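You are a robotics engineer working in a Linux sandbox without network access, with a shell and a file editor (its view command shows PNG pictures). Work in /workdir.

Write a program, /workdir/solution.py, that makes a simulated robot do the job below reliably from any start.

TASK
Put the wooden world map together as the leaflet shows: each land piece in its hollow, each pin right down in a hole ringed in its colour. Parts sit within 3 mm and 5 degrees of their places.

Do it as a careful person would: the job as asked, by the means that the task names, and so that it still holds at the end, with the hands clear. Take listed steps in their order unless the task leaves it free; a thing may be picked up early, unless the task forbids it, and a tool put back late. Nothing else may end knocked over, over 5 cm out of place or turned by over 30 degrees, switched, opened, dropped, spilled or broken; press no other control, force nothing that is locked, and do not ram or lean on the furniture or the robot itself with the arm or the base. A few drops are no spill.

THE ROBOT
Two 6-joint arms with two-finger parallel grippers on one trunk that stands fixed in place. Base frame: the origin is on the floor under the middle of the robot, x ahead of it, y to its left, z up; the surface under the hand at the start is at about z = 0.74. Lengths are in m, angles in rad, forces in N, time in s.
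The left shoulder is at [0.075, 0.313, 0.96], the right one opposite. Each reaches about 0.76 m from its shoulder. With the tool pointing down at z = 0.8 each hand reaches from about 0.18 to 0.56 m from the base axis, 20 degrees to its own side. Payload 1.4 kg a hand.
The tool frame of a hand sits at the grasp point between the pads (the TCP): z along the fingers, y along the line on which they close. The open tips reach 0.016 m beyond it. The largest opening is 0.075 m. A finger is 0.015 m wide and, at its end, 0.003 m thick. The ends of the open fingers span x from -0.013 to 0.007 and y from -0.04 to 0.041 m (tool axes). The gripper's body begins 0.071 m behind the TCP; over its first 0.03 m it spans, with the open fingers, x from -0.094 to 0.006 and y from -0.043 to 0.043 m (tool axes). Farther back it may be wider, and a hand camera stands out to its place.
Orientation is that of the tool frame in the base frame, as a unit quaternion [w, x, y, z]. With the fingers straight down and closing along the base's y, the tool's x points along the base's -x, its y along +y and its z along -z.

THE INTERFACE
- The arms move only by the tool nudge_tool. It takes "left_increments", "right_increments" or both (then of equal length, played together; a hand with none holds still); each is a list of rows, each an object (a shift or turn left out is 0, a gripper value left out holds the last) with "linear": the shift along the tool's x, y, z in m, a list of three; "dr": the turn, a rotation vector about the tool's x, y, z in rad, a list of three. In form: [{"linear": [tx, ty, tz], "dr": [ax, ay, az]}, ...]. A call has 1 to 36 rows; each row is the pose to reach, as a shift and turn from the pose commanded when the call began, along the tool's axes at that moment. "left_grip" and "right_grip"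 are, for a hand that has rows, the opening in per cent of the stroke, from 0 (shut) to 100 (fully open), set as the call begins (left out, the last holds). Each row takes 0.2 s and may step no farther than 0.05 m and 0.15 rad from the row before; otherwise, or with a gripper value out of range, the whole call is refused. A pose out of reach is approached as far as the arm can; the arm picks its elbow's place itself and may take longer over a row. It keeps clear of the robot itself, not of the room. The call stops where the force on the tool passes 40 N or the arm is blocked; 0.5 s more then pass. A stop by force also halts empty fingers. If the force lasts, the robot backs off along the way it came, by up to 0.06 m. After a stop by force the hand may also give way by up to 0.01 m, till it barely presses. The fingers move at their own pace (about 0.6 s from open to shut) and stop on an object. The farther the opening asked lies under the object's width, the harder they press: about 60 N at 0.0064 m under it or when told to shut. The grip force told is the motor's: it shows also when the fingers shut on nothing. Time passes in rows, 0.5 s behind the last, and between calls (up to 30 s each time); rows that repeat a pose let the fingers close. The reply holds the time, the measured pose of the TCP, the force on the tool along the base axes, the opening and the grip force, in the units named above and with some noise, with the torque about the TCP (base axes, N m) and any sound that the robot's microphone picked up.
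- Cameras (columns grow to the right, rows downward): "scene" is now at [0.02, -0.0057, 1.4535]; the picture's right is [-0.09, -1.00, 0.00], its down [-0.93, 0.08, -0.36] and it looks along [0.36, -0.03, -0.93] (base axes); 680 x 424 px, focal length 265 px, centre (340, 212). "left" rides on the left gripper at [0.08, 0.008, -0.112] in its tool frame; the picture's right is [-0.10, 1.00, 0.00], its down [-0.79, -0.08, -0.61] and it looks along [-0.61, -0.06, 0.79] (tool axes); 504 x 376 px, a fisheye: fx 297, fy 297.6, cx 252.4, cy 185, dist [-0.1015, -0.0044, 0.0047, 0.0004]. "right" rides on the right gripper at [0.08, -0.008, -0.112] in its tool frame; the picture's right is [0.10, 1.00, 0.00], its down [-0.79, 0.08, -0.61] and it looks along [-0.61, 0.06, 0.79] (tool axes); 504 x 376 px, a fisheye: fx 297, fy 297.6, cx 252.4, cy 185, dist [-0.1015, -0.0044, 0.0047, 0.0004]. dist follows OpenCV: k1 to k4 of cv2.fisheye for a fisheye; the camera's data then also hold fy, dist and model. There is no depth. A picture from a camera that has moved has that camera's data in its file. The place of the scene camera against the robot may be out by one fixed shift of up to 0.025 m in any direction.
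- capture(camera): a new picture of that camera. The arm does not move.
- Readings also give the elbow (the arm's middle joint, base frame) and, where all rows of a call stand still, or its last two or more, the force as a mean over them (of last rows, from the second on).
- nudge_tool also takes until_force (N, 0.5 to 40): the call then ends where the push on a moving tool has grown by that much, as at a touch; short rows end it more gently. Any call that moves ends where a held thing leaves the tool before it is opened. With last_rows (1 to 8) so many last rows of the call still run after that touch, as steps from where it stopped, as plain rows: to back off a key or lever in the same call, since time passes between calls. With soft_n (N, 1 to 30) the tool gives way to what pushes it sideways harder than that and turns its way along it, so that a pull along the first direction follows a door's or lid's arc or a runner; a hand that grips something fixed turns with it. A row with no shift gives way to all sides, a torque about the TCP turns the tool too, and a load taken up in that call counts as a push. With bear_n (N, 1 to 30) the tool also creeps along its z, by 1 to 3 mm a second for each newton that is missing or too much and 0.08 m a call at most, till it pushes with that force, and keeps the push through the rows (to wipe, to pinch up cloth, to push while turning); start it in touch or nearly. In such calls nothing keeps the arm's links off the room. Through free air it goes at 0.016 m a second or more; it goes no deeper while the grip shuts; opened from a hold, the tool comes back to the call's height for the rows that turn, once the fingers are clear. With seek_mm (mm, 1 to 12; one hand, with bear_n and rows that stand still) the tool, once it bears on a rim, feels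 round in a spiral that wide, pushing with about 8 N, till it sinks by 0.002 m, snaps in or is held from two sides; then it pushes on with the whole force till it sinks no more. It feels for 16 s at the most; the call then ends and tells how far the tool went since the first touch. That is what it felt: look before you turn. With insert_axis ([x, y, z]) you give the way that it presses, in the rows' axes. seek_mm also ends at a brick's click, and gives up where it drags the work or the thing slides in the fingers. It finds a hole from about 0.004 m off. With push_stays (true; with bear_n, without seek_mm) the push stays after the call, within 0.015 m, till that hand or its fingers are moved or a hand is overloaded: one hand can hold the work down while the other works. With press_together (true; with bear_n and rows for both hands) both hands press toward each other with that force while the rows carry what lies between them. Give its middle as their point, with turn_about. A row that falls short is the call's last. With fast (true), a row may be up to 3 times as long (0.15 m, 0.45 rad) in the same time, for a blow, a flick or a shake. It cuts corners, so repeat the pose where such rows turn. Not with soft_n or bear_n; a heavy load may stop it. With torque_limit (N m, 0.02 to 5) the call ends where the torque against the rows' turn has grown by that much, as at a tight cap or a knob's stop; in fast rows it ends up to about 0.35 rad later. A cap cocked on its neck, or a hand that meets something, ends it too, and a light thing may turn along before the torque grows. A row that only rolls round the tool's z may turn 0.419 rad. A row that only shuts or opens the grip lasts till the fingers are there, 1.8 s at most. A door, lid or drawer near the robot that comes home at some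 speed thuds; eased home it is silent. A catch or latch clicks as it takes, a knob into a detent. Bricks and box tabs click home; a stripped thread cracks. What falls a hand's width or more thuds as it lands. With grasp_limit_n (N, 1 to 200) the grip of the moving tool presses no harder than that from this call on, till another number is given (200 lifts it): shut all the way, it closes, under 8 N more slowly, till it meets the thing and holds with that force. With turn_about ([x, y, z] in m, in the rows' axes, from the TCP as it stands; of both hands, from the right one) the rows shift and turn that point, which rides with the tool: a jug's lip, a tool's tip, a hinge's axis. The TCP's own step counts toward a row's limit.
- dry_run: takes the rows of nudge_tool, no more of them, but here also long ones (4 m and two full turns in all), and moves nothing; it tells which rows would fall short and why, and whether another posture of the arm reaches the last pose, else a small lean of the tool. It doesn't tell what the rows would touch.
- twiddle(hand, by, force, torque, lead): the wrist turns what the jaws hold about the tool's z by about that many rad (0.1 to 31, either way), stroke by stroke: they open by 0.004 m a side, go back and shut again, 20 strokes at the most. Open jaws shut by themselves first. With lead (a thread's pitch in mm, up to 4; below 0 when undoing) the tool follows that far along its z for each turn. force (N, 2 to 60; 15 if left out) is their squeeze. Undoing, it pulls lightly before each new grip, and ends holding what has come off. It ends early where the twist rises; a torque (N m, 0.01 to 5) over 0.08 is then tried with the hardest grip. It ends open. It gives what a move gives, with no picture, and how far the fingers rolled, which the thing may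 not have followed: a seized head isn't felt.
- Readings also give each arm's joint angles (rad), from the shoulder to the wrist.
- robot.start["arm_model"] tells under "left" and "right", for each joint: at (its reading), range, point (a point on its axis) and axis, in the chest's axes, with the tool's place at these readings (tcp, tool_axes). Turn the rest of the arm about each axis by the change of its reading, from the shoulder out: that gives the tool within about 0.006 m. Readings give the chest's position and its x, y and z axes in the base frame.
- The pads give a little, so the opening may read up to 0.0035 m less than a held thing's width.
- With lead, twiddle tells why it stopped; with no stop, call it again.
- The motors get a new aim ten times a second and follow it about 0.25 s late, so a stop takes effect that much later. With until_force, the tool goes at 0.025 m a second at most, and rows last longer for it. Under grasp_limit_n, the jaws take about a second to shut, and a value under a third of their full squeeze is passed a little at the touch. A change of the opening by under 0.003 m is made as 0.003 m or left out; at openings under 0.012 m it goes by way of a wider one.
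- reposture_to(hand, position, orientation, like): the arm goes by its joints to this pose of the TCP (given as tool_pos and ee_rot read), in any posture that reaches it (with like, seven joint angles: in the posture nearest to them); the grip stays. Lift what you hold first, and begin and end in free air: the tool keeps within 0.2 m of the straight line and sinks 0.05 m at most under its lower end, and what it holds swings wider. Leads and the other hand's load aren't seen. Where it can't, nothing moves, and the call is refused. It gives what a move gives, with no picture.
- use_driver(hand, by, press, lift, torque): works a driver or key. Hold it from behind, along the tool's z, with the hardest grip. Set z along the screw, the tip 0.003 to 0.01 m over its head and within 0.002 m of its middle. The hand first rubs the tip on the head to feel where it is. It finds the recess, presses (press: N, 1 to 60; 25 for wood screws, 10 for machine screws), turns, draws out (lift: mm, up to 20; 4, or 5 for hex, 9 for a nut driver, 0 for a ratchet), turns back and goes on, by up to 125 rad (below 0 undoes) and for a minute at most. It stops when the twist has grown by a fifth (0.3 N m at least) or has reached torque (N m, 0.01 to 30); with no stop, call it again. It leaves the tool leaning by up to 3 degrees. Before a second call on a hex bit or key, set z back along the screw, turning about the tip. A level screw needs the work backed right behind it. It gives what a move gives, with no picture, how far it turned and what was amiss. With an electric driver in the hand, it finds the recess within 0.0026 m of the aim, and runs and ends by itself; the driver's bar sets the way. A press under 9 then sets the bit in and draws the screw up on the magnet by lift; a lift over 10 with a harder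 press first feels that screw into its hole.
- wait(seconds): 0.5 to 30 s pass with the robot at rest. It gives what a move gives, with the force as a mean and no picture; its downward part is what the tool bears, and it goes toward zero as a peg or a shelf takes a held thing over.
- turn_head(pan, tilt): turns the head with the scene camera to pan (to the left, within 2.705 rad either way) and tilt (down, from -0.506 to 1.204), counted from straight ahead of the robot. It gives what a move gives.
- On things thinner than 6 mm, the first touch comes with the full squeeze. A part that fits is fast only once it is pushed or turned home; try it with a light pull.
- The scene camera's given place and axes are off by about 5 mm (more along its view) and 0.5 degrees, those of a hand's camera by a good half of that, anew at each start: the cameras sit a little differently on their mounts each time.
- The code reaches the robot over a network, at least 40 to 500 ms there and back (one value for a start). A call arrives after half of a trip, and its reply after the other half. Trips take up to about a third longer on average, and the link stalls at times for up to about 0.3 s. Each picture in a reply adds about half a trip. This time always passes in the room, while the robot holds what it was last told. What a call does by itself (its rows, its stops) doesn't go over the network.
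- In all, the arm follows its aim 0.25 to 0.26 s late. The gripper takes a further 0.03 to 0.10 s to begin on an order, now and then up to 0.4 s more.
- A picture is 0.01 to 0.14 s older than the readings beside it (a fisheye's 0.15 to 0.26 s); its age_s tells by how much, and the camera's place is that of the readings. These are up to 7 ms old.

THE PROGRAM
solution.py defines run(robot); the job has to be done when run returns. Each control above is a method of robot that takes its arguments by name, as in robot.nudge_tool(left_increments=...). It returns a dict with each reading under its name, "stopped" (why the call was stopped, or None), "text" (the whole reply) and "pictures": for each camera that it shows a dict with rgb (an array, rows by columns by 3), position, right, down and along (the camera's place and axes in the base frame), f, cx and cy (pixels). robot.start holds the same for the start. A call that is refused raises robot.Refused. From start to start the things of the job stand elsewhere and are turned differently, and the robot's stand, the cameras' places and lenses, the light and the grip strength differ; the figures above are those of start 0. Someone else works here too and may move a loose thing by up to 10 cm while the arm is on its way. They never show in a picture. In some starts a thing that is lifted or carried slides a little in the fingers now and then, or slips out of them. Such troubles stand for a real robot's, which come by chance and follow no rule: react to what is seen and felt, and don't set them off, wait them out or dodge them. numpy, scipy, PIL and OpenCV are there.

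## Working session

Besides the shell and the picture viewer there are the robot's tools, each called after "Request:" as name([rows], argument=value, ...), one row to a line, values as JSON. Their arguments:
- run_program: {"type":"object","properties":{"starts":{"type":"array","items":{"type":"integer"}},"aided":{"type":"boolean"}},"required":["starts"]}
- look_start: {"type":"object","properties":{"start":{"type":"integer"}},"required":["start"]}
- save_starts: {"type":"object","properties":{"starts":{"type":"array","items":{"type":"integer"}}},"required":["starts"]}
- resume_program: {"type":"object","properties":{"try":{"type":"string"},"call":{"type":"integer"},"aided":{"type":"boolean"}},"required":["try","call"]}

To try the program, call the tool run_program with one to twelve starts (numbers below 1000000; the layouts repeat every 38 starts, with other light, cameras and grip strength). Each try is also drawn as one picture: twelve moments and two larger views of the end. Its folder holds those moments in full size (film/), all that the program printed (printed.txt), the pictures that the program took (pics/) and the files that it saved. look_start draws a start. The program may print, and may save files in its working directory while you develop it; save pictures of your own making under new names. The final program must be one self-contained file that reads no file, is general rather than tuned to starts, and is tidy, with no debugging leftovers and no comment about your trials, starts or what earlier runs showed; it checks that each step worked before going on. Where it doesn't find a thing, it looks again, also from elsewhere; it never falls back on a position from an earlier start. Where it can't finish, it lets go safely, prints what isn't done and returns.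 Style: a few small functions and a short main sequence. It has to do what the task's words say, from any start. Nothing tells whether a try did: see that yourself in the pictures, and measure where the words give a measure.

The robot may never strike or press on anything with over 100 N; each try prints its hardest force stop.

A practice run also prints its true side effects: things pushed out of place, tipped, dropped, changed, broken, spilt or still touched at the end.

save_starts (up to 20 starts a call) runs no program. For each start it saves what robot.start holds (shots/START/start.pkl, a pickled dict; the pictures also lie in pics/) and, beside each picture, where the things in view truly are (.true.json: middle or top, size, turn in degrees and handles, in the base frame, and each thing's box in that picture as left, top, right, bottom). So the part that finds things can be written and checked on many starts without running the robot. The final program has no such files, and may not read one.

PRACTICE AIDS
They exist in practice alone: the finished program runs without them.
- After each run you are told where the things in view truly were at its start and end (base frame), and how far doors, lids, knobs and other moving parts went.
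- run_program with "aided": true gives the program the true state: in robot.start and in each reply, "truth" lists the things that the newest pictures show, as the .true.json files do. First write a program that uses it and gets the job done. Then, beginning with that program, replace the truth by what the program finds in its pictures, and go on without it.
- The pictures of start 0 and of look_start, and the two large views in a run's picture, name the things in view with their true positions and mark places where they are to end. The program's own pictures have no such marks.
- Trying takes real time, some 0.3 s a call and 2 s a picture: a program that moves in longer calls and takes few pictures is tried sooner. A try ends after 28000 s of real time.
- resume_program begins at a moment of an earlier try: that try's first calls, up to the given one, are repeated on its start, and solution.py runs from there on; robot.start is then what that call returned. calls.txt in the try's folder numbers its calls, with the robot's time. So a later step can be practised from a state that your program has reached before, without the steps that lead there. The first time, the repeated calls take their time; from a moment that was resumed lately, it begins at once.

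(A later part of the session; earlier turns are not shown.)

View /workdir/v/m.png

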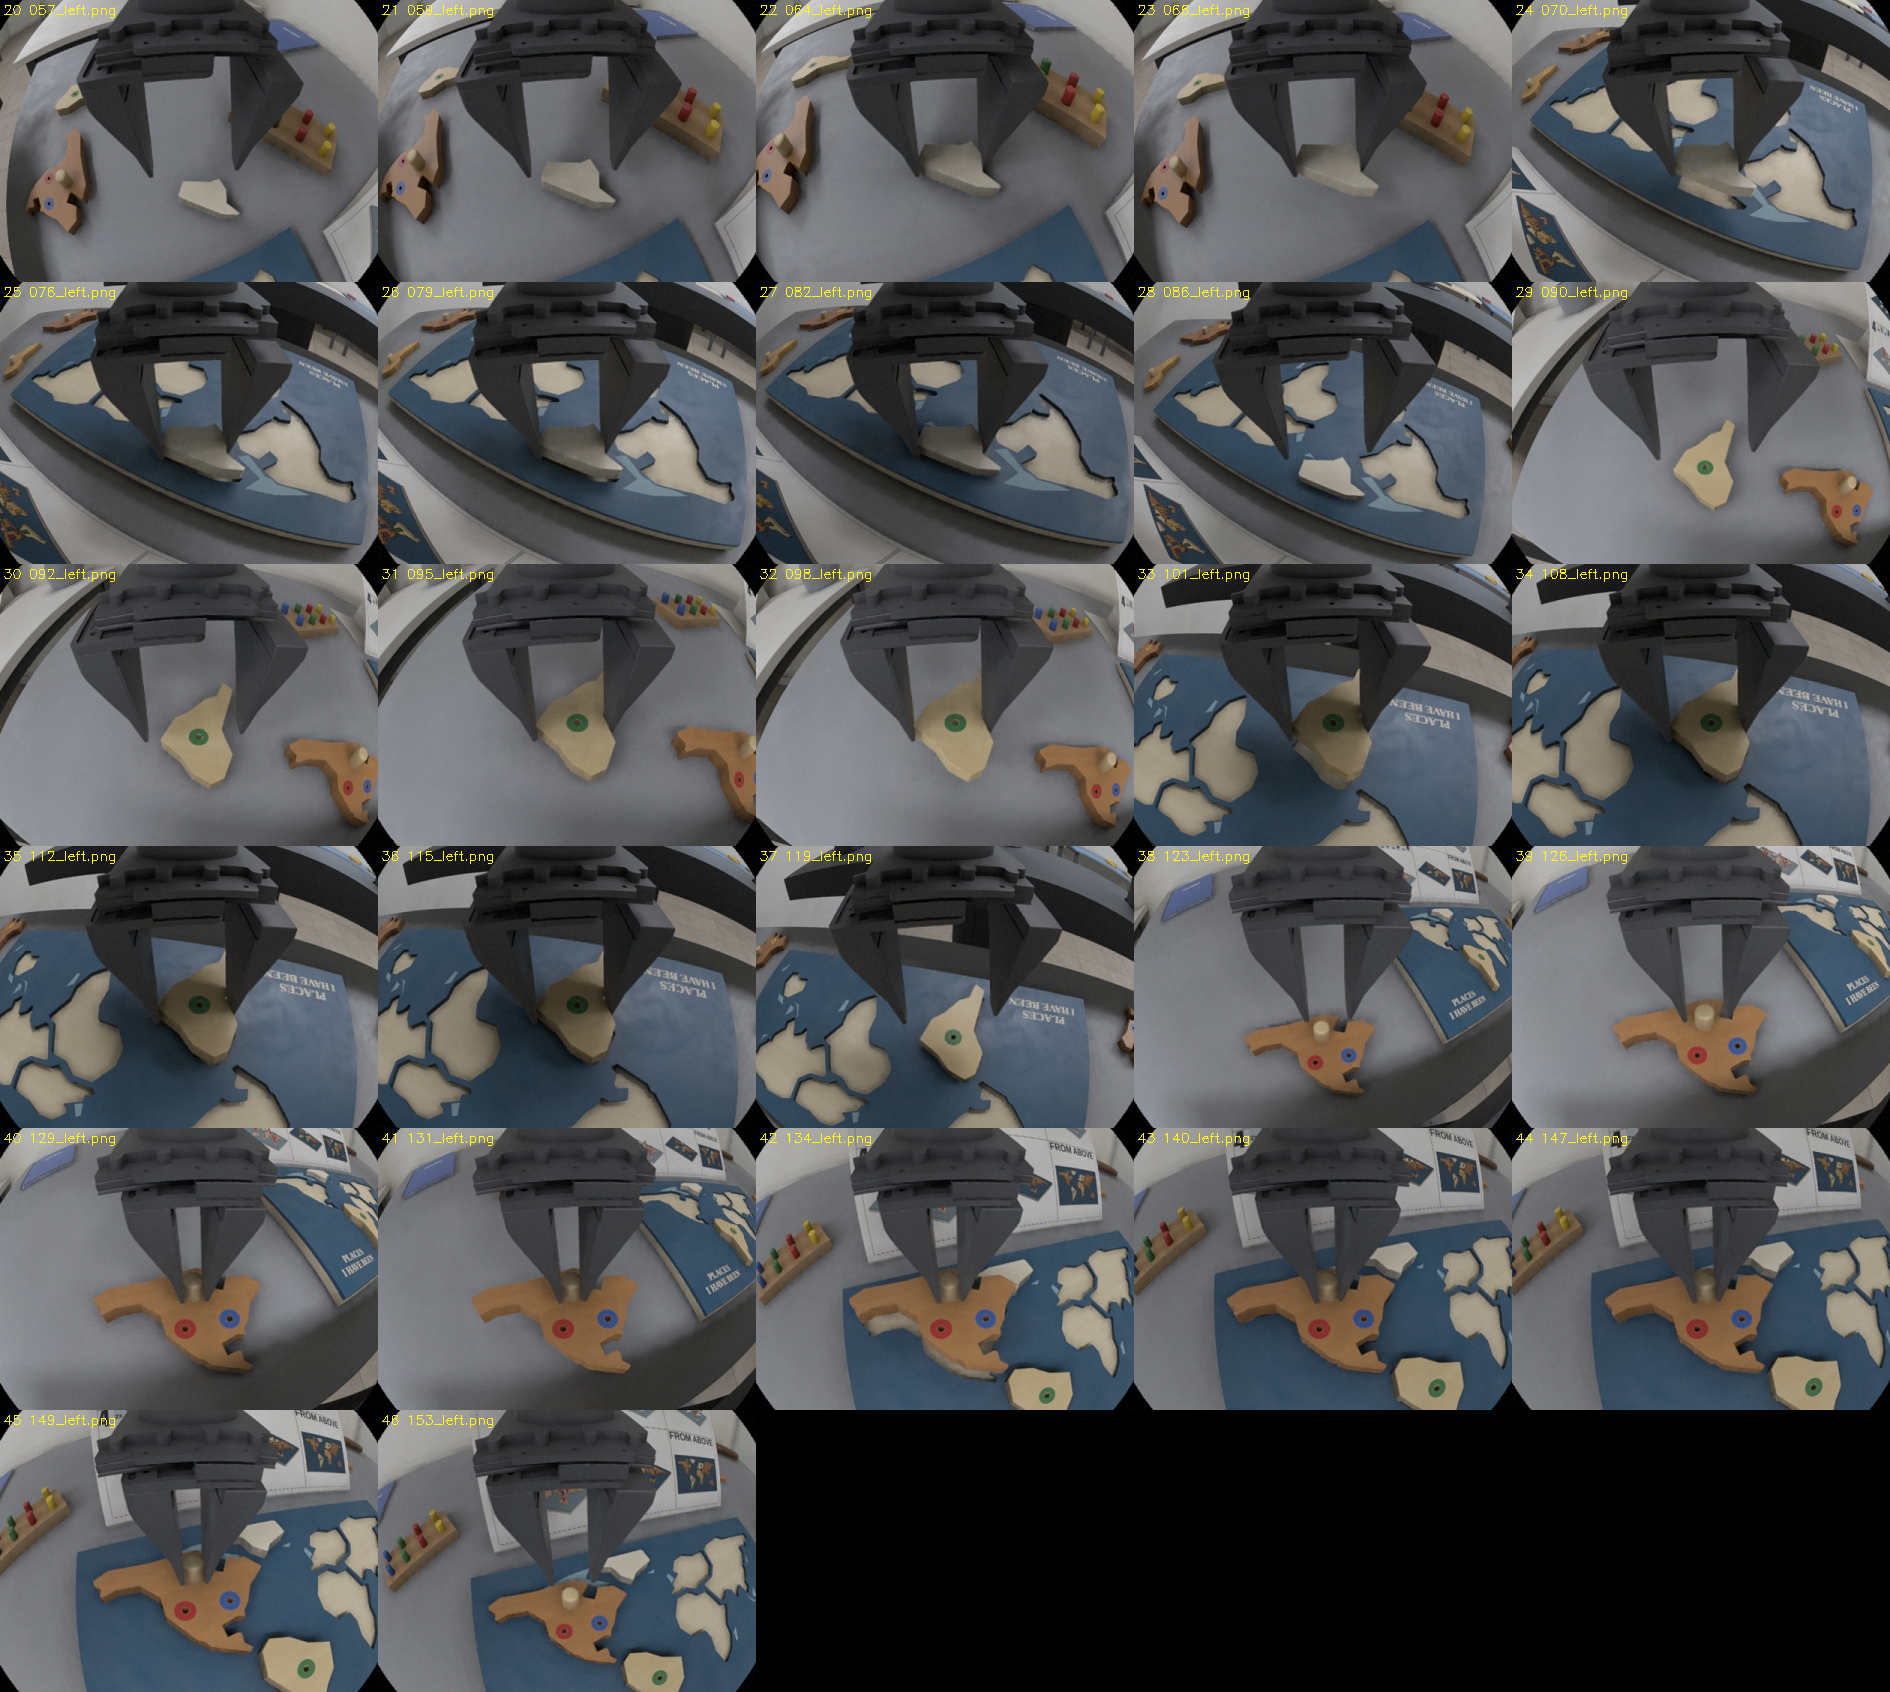

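```bash
cd /workdir && ls && wc -l src/* tools/* && cat src/a_models.py
```

```text
pics
runs
shots
solution.py
src
start0
tools
v
      281 src/a_models.py
      129 src/b_vision.py
      123 src/c_arm.py
      184 src/d_plan.py
      113 src/e_job.py
       97 tools/ba_board.py
       56 tools/ba_finger.py
       45 tools/ba_joint.py
      112 tools/ba_piece.py
    46478 tools/board.pkl
       10 tools/build.py
       49 tools/cam.py
       61 tools/edge.py
       62 tools/exp1.py
       75 tools/explib.py
       13 tools/init_model.py
    91320 tools/joint.pkl
       20 tools/kin.py
       30 tools/kinfit.py
        4 tools/lib.py
       15 tools/mont.py
    44987 tools/pieces.pkl
       17 tools/rectv.py
       30 tools/shim.py
       15 tools/view.py
   184326 total
"""Puts the wooden world map together: each land piece into its hollow, then each pin into a ring of its colour.

Poses are 4 x 4 matrices in the base frame. Lengths are in metres, except in the drawings, which are in millimetres.
"""
import itertools

import cv2
import numpy as np
from scipy.optimize import least_squares
from scipy.spatial.transform import Rotation

TABLE = 0.74
BOARD_TOP, HOLLOW_DEPTH, HOLLOW_PLAY = 0.019, 0.004, 0.00075
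RING_RADIUS, KNOB_RADIUS, KNOB_HEIGHT = 0.0075, 0.007, 0.018
HEAD_RADIUS, HEAD_LENGTH, SHAFT_LENGTH = 0.006, 0.018, 0.012

# The pieces in the leaflet's order, drawn on the board (x east, y north). A tint is log(red/green), log(blue/green).
PIECES = {
    'Greenland': dict(tint=(0.06, -0.13), outline=[
        -75.4, 87.5, -70.0, 74.8, -59.5, 66.6, -53.1, 73.2, -29.9, 83.1, -31.8, 96.5, -34.0, 99.5, -75.8, 99.5,
        -90.3, 94.6, -90.3, 92.6]),
    'South America': dict(tint=(0.14, -0.33), holes=[('green', -75.35, -37.66)], outline=[
        -99.9, -8.6, -103.1, -28.3, -91.9, -48.3, -96.3, -92.3, -86.9, -99.2, -82.7, -81.9, -73.7, -75.9, -63.0, -60.1,
        -53.5, -51.1, -47.7, -29.2, -65.6, -19.3, -77.5, -7.9, -91.7, -2.2]),
    'North America': dict(tint=(0.35, -0.48), knob=(-127.59, 61.88),
                          holes=[('red', -140.37, 36.22), ('blue', -108.47, 34.79)], outline=[
        -198.7, 67.5, -199.0, 60.1, -185.5, 64.3, -167.5, 63.9, -154.6, 50.6, -154.0, 35.7, -139.6, 15.5, -129.3, 5.5,
        -107.8, -5.4, -105.7, -2.8, -109.4, 2.1, -109.5, 10.4, -119.0, 9.9, -119.9, 18.8, -108.1, 21.8, -103.1, 20.4,
        -87.7, 43.7, -72.9, 55.0, -82.8, 67.6, -97.9, 70.1, -105.1, 58.8, -115.9, 65.3, -104.1, 78.4, -119.1, 84.9,
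        -158.0, 82.1, -191.4, 83.4, -205.7, 75.7]),
    'Australia': dict(tint=(0.32, -0.43), holes=[('blue', 151.09, -54.98)], outline=[
        127.9, -71.0, 146.5, -68.9, 157.9, -77.0, 170.6, -75.8, 175.4, -57.5, 161.7, -35.2, 156.9, -36.4, 145.3, -36.1,
        125.5, -52.5]),
    'Europe': dict(tint=(0.14, -0.30), holes=[('red', 36.7, 59.53)], outline=[
        -16.2, 38.3, -2.2, 39.5, 2.9, 41.7, 19.1, 33.1, 27.0, 38.5, 50.1, 42.8, 62.3, 54.9, 63.3, 79.4, 42.3, 78.0,
        25.9, 83.5, 9.1, 79.1, -1.6, 65.8, 2.9, 61.7, 2.7, 59.4, -11.4, 50.4, -11.7, 44.8, -18.8, 42.1]),
    'Africa': dict(tint=(0.28, -0.52), knob=(9.3, 4.19), holes=[('yellow', 23.68, -43.65)], outline=[
        -26.8, 14.9, -27.6, 0.5, -16.9, -14.9, 2.1, -16.6, 7.2, -29.2, 6.3, -47.0, 16.2, -72.0, 32.2, -60.5,
        40.9, -42.7, 40.2, -27.7, 53.7, -4.4, 43.9, -1.0, 31.4, 24.9, 15.8, 25.8, 4.7, 34.1, -14.3, 32.6]),
    'Asia': dict(tint=(0.39, -0.47), knob=(103.92, 59.52),
                 holes=[('yellow', 83.78, 20.13), ('green', 122.89, 25.86)], outline=[
        49.7, 1.5, 66.5, 13.7, 76.9, 9.2, 82.2, -5.5, 100.1, 9.5, 110.6, -12.9, 122.1, -3.4, 120.6, 6.4, 124.5, 8.9,
        137.4, 22.4, 137.9, 32.2, 144.2, 32.1, 146.1, 36.5, 158.9, 48.8, 161.0, 62.3, 173.7, 63.7, 178.6, 54.4,
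        186.8, 65.7, 203.8, 70.7, 205.9, 80.9, 127.3, 86.9, 115.6, 93.6, 81.0, 86.3, 69.1, 78.9, 66.5, 51.2,
        53.2, 38.1, 32.5, 33.4]),
}
HOLDER = dict(tint=(0.26, -0.42), thick=0.018, outline=[-72, -34, 72, -34, 72, 34, -72, 34],
              holes=[(None, x, y) for x in (-54, -18, 18, 54) for y in (-18, 18)])
BOARD_RIM = [-225, -120, 225, -120, 225, 120, -225, 120]
PIN_TINTS = {'red': (1.2, 0.0), 'yellow': (0.15, -1.4), 'green': (-0.8, -0.5), 'blue': (-0.5, 0.8)}

# The change of red, green and blue that is expected when going outward across an edge.
OFF_WOOD, ONTO_WOOD, LIGHTER, DARKER = (-1, 0, 0.85), (1, 0, -0.75), (0.3, 0.5, 0.7), (-0.3, -0.3, -0.3)
OFF_RING = {'red': (-0.3, 1, 0.6), 'blue': (1, 0.3, -1), 'green': (1, -0.5, 0.3), 'yellow': (-0.2, -0.8, 1)}
OFF_PIN = {'red': (-0.7, 1, 0.3), 'blue': (0.7, 0.4, -1), 'green': (0.7, -1, 0.5), 'yellow': (-0.4, -0.6, 1)}

# A finger's outline as its camera sees it, in the tool frame; y counts outward from the pad.
FINGER = np.array([[7.4, 17.4, -35.1], [7.3, 7.5, -11.0], [7.2, 2.2, 19.1], [4.9, 0.1, 16.7], [-6.6, -0.3, 13.6],
                   [-42.9, 1.8, -27.1]]) / 1000
TIP, PAD_HALF, STROKE = 0.016, 0.0065, 0.075
FLIP = np.diag([-1.0, 1.0, -1.0, 1.0])


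# ---------------------------------------------------------------- geometry

def shift(x=0.0, y=0.0, z=0.0):
    x, y, z = np.broadcast_arrays(x, y, z)
    pose = np.tile(np.eye(4), x.shape + (1, 1))
    pose[..., :3, 3] = np.stack([x, y, z], -1)
    return pose


def turn(axis, angle):
    pose = np.tile(np.eye(4), np.shape(angle) + (1, 1))
    i, j = ('xyz'.index(axis) + 1) % 3, ('xyz'.index(axis) + 2) % 3
    pose[..., i, i] = pose[..., j, j] = np.cos(angle)
    pose[..., j, i], pose[..., i, j] = np.sin(angle), -np.sin(angle)
    return pose


def from_twist(twist):
    pose = shift(*twist[:3])
    pose[:3, :3] = Rotation.from_rotvec(twist[3:]).as_matrix()
    return pose


def to_twist(pose):
    return np.concatenate([pose[..., :3, 3], Rotation.from_matrix(pose[..., :3, :3]).as_rotvec()], -1)


def apply(pose, points):
    return points @ np.swapaxes(pose[..., :3, :3], -1, -2) + pose[..., None, :3, 3]


def heading(pose):
    return np.arctan2(pose[1, 0], pose[0, 0])


def at_height(points, z):
    return np.column_stack([points, np.broadcast_to(z, len(points))])


def norm(vectors):
    return np.linalg.norm(vectors, axis=-1)


inv = np.linalg.inv


def inside(polygon, points):
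    a, b = polygon, np.roll(polygon, -1, 0)
    x, y = points[:, :1], points[:, 1:2]
    crossing = a[:, 0] + (y - a[:, 1]) * (b[:, 0] - a[:, 0]) / (b[:, 1] - a[:, 1] + 1e-12)
    return (((a[:, 1] > y) != (b[:, 1] > y)) & (crossing > x)).sum(1) % 2 == 1


def along(corners, step, margin, closed=True):
    """Points along a polygon's sides, kept off its corners, with the sides' directions."""
    points, directions = [], []
    for a, b in zip(corners, np.roll(corners, -1, 0) if closed else corners[1:]):
        length = norm(b - a)
        count = max(1, int((length - 2 * margin) / step) + 1)
        points.append((a + b) / 2 + np.outer(np.arange(count) - (count - 1) / 2, b - a) * step / length)
        directions.append(np.tile((b - a) / length, (count, 1)))
    return np.vstack(points), np.vstack(directions)


def outward(directions):
    return np.column_stack([directions[:, 1], -directions[:, 0]])


def widened(polygon, by):
    sides = np.roll(polygon, -1, 0) - polygon
    after = outward(sides / norm(sides)[:, None])
    before = np.roll(after, 1, 0)
    return polygon + by * (after + before) / np.maximum(1 + (after * before).sum(1), 0.5)[:, None]


def filled(polygon, step=0.002):
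    grid = np.mgrid[tuple(slice(a, b, step) for a, b in zip(polygon.min(0), polygon.max(0)))].reshape(2, -1).T
    return np.vstack([grid[inside(polygon, grid)], along(polygon, step, 0)[0]])


def circle(count=32):
    """Points of the unit circle and the directions in which it runs there."""
    angles = np.arange(count) * 2 * np.pi / count
    return np.column_stack([np.cos(angles), np.sin(angles)]), np.column_stack([-np.sin(angles), np.cos(angles)])


def cylinder(radius, bottom, top):
    return np.vstack([at_height(filled(radius * circle(12)[0]), z) for z in np.linspace(bottom, top, 6)])


def edge(points, directions, change, keep=slice(None)):
    """Rows of an edge model: a point, the edge's direction (anticlockwise as seen) and the change of colour."""
    directions = directions if directions.shape[1] == 3 else at_height(directions, 0)
    return np.column_stack([points, directions, np.tile(change, (len(points), 1))])[keep]


def carried(edges, pose):
    return np.column_stack([apply(pose, edges[:, :3]), edges[:, 3:6] @ pose[:3, :3].T, edges[:, 6:]])


def pointing_down(direction, lean):
    """The tool's attitude with its fingers down, leaning toward the given compass direction."""
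    return turn('z', direction) @ turn('y', -np.asarray(lean)) @ FLIP


# ---------------------------------------------------------------- the things on the table

class Slab:
    """A flat wooden part: a land piece or the pin holder. Its frame is in the middle of its underside."""

    def __init__(self, name, outline, tint, holes=(), knob=None, thick=0.014):
        outline = np.reshape(outline, (-1, 2)) / 1000
        middle = (outline.min(0) + outline.max(0)) / 2
        self.name, self.tint, self.thick, self.outline = name, tint, thick, outline - middle
        self.holes = [Hole(self, colour, np.array([x, y]) / 1000 - middle) for colour, x, y in holes]
        self.knob = None if knob is None else np.array(knob) / 1000 - middle
        self.hollow = shift(*middle, BOARD_TOP - HOLLOW_DEPTH)
        self.cloud = np.vstack([at_height(filled(self.outline), z) for z in (0, thick / 2, thick)])
        if knob is not None:
            self.cloud = np.vstack([self.cloud, cylinder(KNOB_RADIUS, thick, thick + KNOB_HEIGHT) + [*self.knob, 0]])
        self.border = along(self.outline, 0.0015, 0.001)
        self.pose = None
        self.seat = None

    def edges(self, eye, foot=True):
        points, directions = self.border
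        out = outward(directions)
        facing = ((eye[:2] - points) * out).sum(1)
        side = facing * self.thick / norm(eye - at_height(points, 0)) ** 2 > 0.01
        beside = points + (eye[:2] - points) * (np.sign(facing) * self.thick / eye[2])[:, None]
        clear = ~inside(self.outline, beside + 0.002 * out) & ~inside(self.outline, (points + beside) / 2 + 0.001 * out)
        rows = [edge(at_height(points, self.thick), directions, OFF_WOOD, (facing < 0) & clear),
                edge(at_height(points, 0), directions, OFF_WOOD, side & clear & foot),
                edge(at_height(points, self.thick), directions, DARKER, side)]
        ring, around = circle(24)
        rows += [edge(at_height(hole.spot + RING_RADIUS * ring, self.thick), around, OFF_RING[hole.colour])
                 for hole in self.holes if hole.colour]
        rows = np.vstack(rows)
        for z in np.linspace(0, KNOB_HEIGHT, 3) + self.thick if self.knob is not None else ():
            sight = rows[:, :2] + (eye[:2] - rows[:, :2]) * ((z - rows[:, 2]) / (eye[2] - rows[:, 2]))[:, None]
            rows = rows[norm(sight - self.knob) > KNOB_RADIUS + 0.0025]
        return rows


class Hole:
    def __init__(self, slab, colour, spot):
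        self.slab, self.colour, self.spot = slab, colour, spot

    @property
    def pose(self):
        return self.slab.pose @ shift(*self.spot, self.slab.thick)


class Pin:
    """A map pin. Its frame is under its head, with z toward the head's top."""

    def __init__(self, colour, pose, hole=None):
        self.name, self.colour, self.pose, self.hole = colour + ' pin', colour, pose, hole
        self.cloud = np.vstack([cylinder(HEAD_RADIUS, 0, HEAD_LENGTH), cylinder(0.002, -SHAFT_LENGTH, 0)])

    def edges(self, eye, foot=True):
        ring, around = circle(28)
        near = ring @ eye[:2] - HEAD_RADIUS
        rows = []
        for z, way in ((HEAD_LENGTH, 1), (0, -1))[:1 + foot]:
            end_seen = way * (eye[2] - z) > 0
            shown = (near if not end_seen else -near) > 0.2 * norm(eye[:2])
            rows.append(edge(at_height(HEAD_RADIUS * ring, z), around * (way if end_seen else -way),
                             OFF_PIN[self.colour], shown))
        across = np.array([-eye[1], eye[0]]) / norm(eye[:2])
        heights = np.linspace(0.002 if foot else 0.008, HEAD_LENGTH - 0.002, 10)
        for way in (1, -1):
            rows.append(edge(at_height(np.tile(way * HEAD_RADIUS * across, (10, 1)), heights),
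                             np.tile([0, 0, way], (10, 1)), OFF_PIN[self.colour]))
        return np.vstack(rows)


class Board:
    """The board with its hollows. Its frame is in the middle of its underside."""

    def __init__(self, pieces):
        self.name, self.pieces, self.pose, self.thick = 'board', pieces, None, BOARD_TOP
        self.outline = np.reshape(BOARD_RIM, (-1, 2)) / 1000
        self.hollows = {piece: widened(piece.outline, HOLLOW_PLAY) + piece.hollow[:2, 3] for piece in pieces}
        self.cloud = at_height(filled(self.outline), BOARD_TOP)

    def edges(self, eye, foot=True):
        points, directions = along(self.outline, 0.004, 0.003)
        facing = ((eye[:2] - points) * outward(directions)).sum(1)
        rows = [edge(at_height(points, BOARD_TOP), directions, ONTO_WOOD, (facing < -0.01) | (facing > 0.04))]
        for piece, hollow in self.hollows.items():
            if piece.seat is not None:
                rows.append(carried(piece.edges(apply(inv(piece.seat), eye[None])[0], foot=False), piece.seat))
                continue
            points, directions = along(hollow, 0.002, 0.0012)
            out = outward(directions)
            far = ((eye[:2] - points) * out).sum(1) < 0
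            beside = points + (eye[:2] - points) * (np.where(far, 1, -1) * HOLLOW_DEPTH / (eye[2] - BOARD_TOP))[:, None]
            clear = inside(hollow, beside - 0.001 * out) & inside(hollow, beside - 0.003 * out)
            rows.append(edge(at_height(points, BOARD_TOP - HOLLOW_DEPTH * far), directions, OFF_WOOD, clear))
        return np.vstack(rows)


class Leaflet:
    """The standing leaflet as an obstacle, with room to spare. Its frame is at its foot, with x toward its back."""

    def __init__(self):
        ground = filled(np.array([[-0.012, -0.225], [0.2, -0.225], [0.2, 0.225], [-0.012, 0.225]]))
        self.cloud, self.pose = at_height(ground, np.minimum(2.1 * (ground[:, 0] + 0.015), 0.28)), None


def finger_edges(opening):
    rows = []
    for side in (1, -1):
        points, directions = along(FINGER * [1, side, 1] + [0, side * opening / 2, 0], 0.003, 0.0015, closed=False)
        rows.append(edge(points, side * directions, (0.4, 0.4, 0.4)))
    return np.vstack(rows)
```

```bash
cd /workdir && cat src/b_vision.py src/c_arm.py
```

```text
# ---------------------------------------------------------------- seeing

class View:
    """A picture, the pose of its camera, and the pixels that are hidden by the hand or lie outside the lens."""

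    def __init__(self, picture, pose=None):
        self.rgb = cv2.GaussianBlur(np.asarray(picture['rgb'], np.float32), (0, 0), 0.7)
        self.focal = np.array([picture['f'], picture.get('fy', picture['f'])])
        self.centre = np.array([picture['cx'], picture['cy']])
        self.fisheye = picture.get('dist')
        if pose is None:
            pose = shift(*picture['position'])
            axes = np.transpose([picture[axis] for axis in ('right', 'down', 'along')])
            pose[:3, :3] = Rotation.from_matrix(axes).as_matrix()
        self.pose, self.grey = pose, None
        self.blind = np.pad(np.zeros(np.array(self.rgb.shape[:2]) - 8, np.uint8), 4, constant_values=1)

    def project(self, points):
        local = (points - self.pose[:3, 3]) @ self.pose[:3, :3]
        radius = norm(local[..., :2]) + 1e-9
        if self.fisheye is None:
            reach = radius / np.maximum(local[..., 2], 1e-3)
        else:
            angle = np.arctan2(radius, local[..., 2])
            reach = angle * np.polyval([*self.fisheye[::-1], 1], angle ** 2)
        return local[..., :2] * (reach / radius)[..., None] * self.focal + self.centre

    def sample(self, image, pixels):
        pixels = np.clip(pixels, -5, 2000).astype(np.float32)
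        return cv2.remap(image, pixels[..., 0], pixels[..., 1], cv2.INTER_LINEAR, borderMode=cv2.BORDER_REPLICATE)

    def cover_hand(self, tool, opening):
        rows, columns = np.indices(self.blind.shape)
        self.blind[(rows > self.centre[1] + 75) | (np.hypot(columns - self.centre[0], rows - self.centre[1]) > 262)] = 1
        outline = np.vstack([[0.0074, 0.028, -0.06], FINGER, [-0.07, 0.003, -0.055]])
        for side in (1, -1):
            points = along(outline * [1, side, 1] + [0, side * opening / 2, 0], 0.002, 0, closed=False)[0]
            corners = [np.int32(self.project(apply(tool, points)).round())]
            cv2.fillPoly(self.blind, corners, 1)
            cv2.polylines(self.blind, corners, True, 1, 7)

    def hidden_by(self, things):
        """The blind pixels together with those that the given things cover."""
        cover = np.zeros_like(self.blind)
        for thing in things:
            pixels = np.clip(self.project(apply(thing.pose, thing.cloud)), 0, np.array(cover.shape[::-1]) - 1)
            cover[tuple(np.int32(pixels.round()).T[::-1])] = 1
        return self.blind | cv2.dilate(cover, cv2.getStructuringElement(cv2.MORPH_ELLIPSE, (9, 9)))

    def find_edges(self, pixels, normals, changes, span):
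        """How far along each normal the expected change of colour lies, and how strong it is."""
        steps = np.arange(-span - 1, span + 1.1, 0.5)
        lines = pixels[:, None] + steps[:, None] * normals[:, None]
        profile = sum(self.sample(self.rgb, lines + k * outward(normals)[:, None]) for k in (-1, 0, 1)) / 3
        score = np.einsum('nsc,nc->ns', profile[:, 2:] - profile[:, :-2], changes) / (profile.mean((1, 2))[:, None] + 10)
        before, here, after = score[:, :-2], score[:, 1:-1], score[:, 2:]
        peaks = np.where((here >= before) & (here >= after), here, 0)
        best = np.arange(len(pixels)), np.argmax(peaks * np.exp(-0.5 * (steps[2:-2] / span) ** 2), 1)
        between = (before - after)[best] / ((before - 2 * here + after)[best] - 1e-9)
        return steps[2:-2][best[1]] + np.clip(between / 4, -0.25, 0.25), peaks[best]

    def fit(self, edges, pose, spread, spans=(6, 4, 3, 2, 2), hide=(), **options):
        """Moves a pose until a model's edges lie on the picture's; gives it and the share of the edges found.

        The spread tells how far the pose may be off, along and about its own axes.
        """
        blind, start, share = self.hidden_by(hide), pose, 0.0
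        firmness = np.diag((2.0 / np.asarray(spread)) ** 2)
        for span in spans:
            rows = edges(apply(inv(pose), self.pose[None, :3, 3])[0], **options)
            rows = rows[self.sample(blind, self.project(apply(pose, rows[:, :3]))[None])[0] == 0] if len(rows) else rows
            if len(rows) < 10:
                return start, 0.0
            points = rows[:, :3]
            pixels = self.project(apply(pose, points))
            slopes = np.stack([self.project(apply(pose, points + 1e-5 * axis)) - pixels for axis in np.eye(3)], -1) / 1e-5
            normals = -outward(np.einsum('nij,nj->ni', slopes, rows[:, 3:6]))
            normals /= norm(normals)[:, None] + 1e-9
            pull = np.einsum('ni,nij->nj', normals, slopes)
            pull = np.column_stack([pull, np.cross(points, pull)])
            offsets, strength = self.find_edges(pixels, normals, rows[:, 6:], span)
            miss, moved = offsets / 2, to_twist(inv(start) @ pose)
            for _ in range(5):
                weights = np.clip(strength / 0.03 - 0.7, 0, 1) / (1 + (miss / (span / 6 + 0.2)) ** 2) * 16
                step = np.linalg.solve(pull.T @ (pull * weights[:, None]) + firmness,
                                       pull.T @ (weights * offsets) - firmness @ moved)
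                miss = offsets - pull @ step
            pose = pose @ from_twist(step)
            share = np.mean((strength > 0.025) & (abs(miss) < 1))
        return pose, share

    def flatten(self, middle, reach, z, cell):
        """The picture redrawn on the level plane at height z: the cells' places, colours and whether they are seen."""
        xs, ys = (np.arange(c - r, c + r, cell) for c, r in zip(middle, np.broadcast_to(reach, 2)))
        places = np.stack([*np.meshgrid(xs, ys), np.full((len(ys), len(xs)), z)], -1)
        pixels = self.project(places)
        return places, self.sample(self.rgb, pixels), self.sample(self.blind, pixels) == 0

    def table_grey(self):
        _, colours, seen = self.flatten((0.45, 0), (0.2, 0.6), TABLE, 0.01)
        return np.median(colours[seen & (np.ptp(colours, axis=-1) < 0.3 * colours.mean(-1))], 0)


def tints(colours):
    logs = np.log(colours + 0.02)
    return logs[..., ::2] - logs[..., 1:2]


def best_matches(places, likeness, layers, directions, count):
    """The level poses at which a drawing, given as polygons with their values, best matches a map of likeness."""
    cell = places[0, 1, 0] - places[0, 0, 0]
    half = int(norm(layers[0][0]).max() / cell) + 2
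    padded = np.pad(np.float32(likeness), half)
    scores = []
    for direction in directions:
        drawing = np.zeros((2 * half + 1,) * 2, np.float32)
        for polygon, value in layers:
            corners = polygon @ turn('z', direction)[:2, :2].T / cell + half
            cv2.fillPoly(drawing, [np.int32(corners * 16)], value, shift=4)
        scores.append(cv2.matchTemplate(padded, drawing, cv2.TM_CCORR) / abs(drawing).sum())
    scores, found = np.array(scores), []
    for _ in range(count):
        k, i, j = np.unravel_index(scores.argmax(), scores.shape)
        found.append((scores[k, i, j], shift(*places[i, j]) @ turn('z', directions[k])))
        alike = np.cos(np.asarray(directions) - directions[k]) > 0.8
        scores[np.ix_(alike, *(abs(np.arange(n) - c) * cell < 0.02 for n, c in zip(scores.shape[1:], (i, j))))] = -1
    return found


# ---------------------------------------------------------------- the arms

JOINT_LOW = np.array([-2.4, -1.2, 0.36, -1.5, -1.5, -2.03])
JOINT_HIGH = np.array([2.4, 2.0, 3.0, 1.51, 1.5, 2.03])
UPPER_ARM, FOREARM, ELBOW_SET = 0.264, np.hypot(0.245, 0.06), np.arctan2(0.06, 0.245)
HAND = FLIP @ shift(0.044, 0, 0.1663)


def forward(base, joints):
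    """The tool's pose for the joints: waist, shoulder, elbow, wrist pitch, wrist side and roll."""
    waist, shoulder, elbow, pitch, side, roll = np.moveaxis(joints, -1, 0)
    return (base @ turn('z', waist) @ shift(0.02) @ turn('y', shoulder) @ shift(z=UPPER_ARM)
            @ turn('y', elbow - np.pi / 2) @ shift(0.245, 0, 0.06) @ turn('y', pitch - np.pi / 2) @ shift(z=-0.074)
            @ turn('x', side) @ turn('z', roll) @ HAND)


def backward(base, tool):
    """The joints for a pose of the tool; beyond its reach the arm is given as stretched."""
    wrist = inv(base) @ tool @ inv(HAND)
    waist = np.arctan2(wrist[..., 1, 3], wrist[..., 0, 3])
    wrist = turn('z', -waist) @ wrist
    tilt = np.arctan2(wrist[..., 0, 2], wrist[..., 2, 2])
    out, up = wrist[..., 0, 3] - 0.02 + 0.074 * np.sin(tilt), wrist[..., 2, 3] + 0.074 * np.cos(tilt)
    bend = np.arccos(np.clip((out ** 2 + up ** 2 - UPPER_ARM ** 2 - FOREARM ** 2) / (2 * UPPER_ARM * FOREARM), -1, 1))
    shoulder = np.arctan2(out, up) - np.arctan2(FOREARM * np.sin(bend), UPPER_ARM + FOREARM * np.cos(bend))
    return np.stack([waist, shoulder, bend + ELBOW_SET, tilt + np.pi - shoulder - bend - ELBOW_SET,
                     -np.arcsin(np.clip(wrist[..., 1, 2], -1, 1)), np.arctan2(wrist[..., 1, 0], wrist[..., 1, 1])], -1)


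def joint_error(joints, slack):
    """How far the true joints lie from their readings: six offsets, and four that grow with the arm's weight."""
    _, shoulder, elbow, pitch, side, _ = np.moveaxis(joints, -1, 0)
    hand = np.sin(shoulder + elbow + pitch)
    forearm = np.sin(shoulder + elbow - ELBOW_SET) + 0.4 * hand
    weight = [0 * hand, 0.8 * np.sin(shoulder) + 0.5 * forearm, forearm, hand * np.cos(side), -np.sin(side), 0 * hand]
    return slack[:6] + np.stack(weight, -1) * [0, *slack[6:10], 0]


class Arm:
    """One arm with its gripper and camera. Joints are as the motors read them; tool poses are the true ones."""

    def __init__(self, robot, name, side):
        self.robot, self.name, self.side, self.base = robot, name, side, shift(0.06, 0.3 * side, 0.96)
        self.slack = np.zeros(10)
        self.take(robot.start)
        self.aim = self.joints
        self.mount = inv(forward(self.base, self.joints)) @ View(robot.start['pictures'][name]).pose
        self.grey = None

    def take(self, reply):
        pose = shift(*reply[self.name + '_tool_pos'])
        pose[:3, :3] = Rotation.from_quat(np.roll(reply[self.name + '_ee_rot'], -1)).as_matrix()
        self.joints, self.opening = backward(self.base, pose), reply[self.name + '_width']

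    def tool_at(self, joints):
        return forward(self.base, joints + joint_error(joints, self.slack))

    def joints_for(self, tool):
        true = backward(self.base, tool)
        return true - joint_error(true - joint_error(true, self.slack), self.slack)

    @property
    def tool(self):
        return self.tool_at(self.joints)

    def play(self, path, opening=None, **options):
        """Runs through a list of joint aims, one to a row; gives the reason if the robot stopped short."""
        if opening is not None:
            options[self.name + '_grip'] = float(np.clip(100 * opening / STROKE, 0, 100))
        path = np.clip(path, JOINT_LOW - 0.02, JOINT_HIGH + 0.02)
        while len(path):
            rows = to_twist(inv(forward(self.base, self.aim)) @ forward(self.base, path[:36]))
            count = np.argmax(np.append(norm(rows[:, 3:]) > 2.5, True))
            options[self.name + '_increments'] = [dict(linear=row[:3].tolist(), dr=row[3:].tolist()) for row in rows[:count]]
            reply = self.robot.nudge_tool(**options)
            self.take(reply)
            self.aim, path = path[count - 1], path[count:]
            if reply['stopped']:
                self.aim = self.joints
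                return reply['stopped']
        return None

    def between(self, start, goal, step):
        """Joint aims from start to goal that move the tool by no more than a step each."""
        poses = forward(self.base, np.linspace(start, goal, 21))
        twists = to_twist(inv(poses[:-1]) @ poses[1:])
        count = int(20 * max(norm(twists[:, :3]).max() / step, norm(twists[:, 3:]).max() / 0.13)) + 1
        return np.linspace(start, goal, count + 1)[1:]

    def go(self, *goals, step=0.035, opening=None):
        path = [self.aim]
        for goal in goals:
            path += [*self.between(path[-1], goal, step), goal]
        return self.play(path[1:], opening)

    def reach(self, tool, within=np.inf, tries=4, step=0.015):
        """Moves straight to a pose and corrects for the soft joints until the readings are near enough."""
        goal = self.joints_for(tool)
        stopped = self.go(goal, step=step)
        for _ in range(tries):
            if stopped or norm((self.tool[:3, 3] - tool[:3, 3]) * [1, 1, 0.7]) < within:
                break
            stopped = self.play([goal + np.clip(self.aim - goal + 0.6 * (goal - self.joints), -0.015, 0.015)] * 2)
        return stopped

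    def grip(self, opening):
        return self.play([self.aim] * 4, opening)

    def look(self):
        view = View(self.robot.capture(camera=self.name)['pictures'][self.name], self.tool @ self.mount)
        view.cover_hand(self.tool, self.opening)
        view.grey = self.grey
        return view

    def find_mount(self, rgb):
        """Learns from the fingers' outlines in a picture where the camera truly sits on the hand."""
        view = View(dict(self.robot.start['pictures'][self.name], rgb=rgb), self.mount)
        tool, share = view.fit(lambda eye: finger_edges(self.opening), np.eye(4), [0.01] * 3 + [0.004] * 3, (12, 8, 5, 3, 2))
        note('mount', self.name, share, to_twist(tool) * 1000)
        if share > 0.7:
            self.mount = inv(tool) @ self.mount
```

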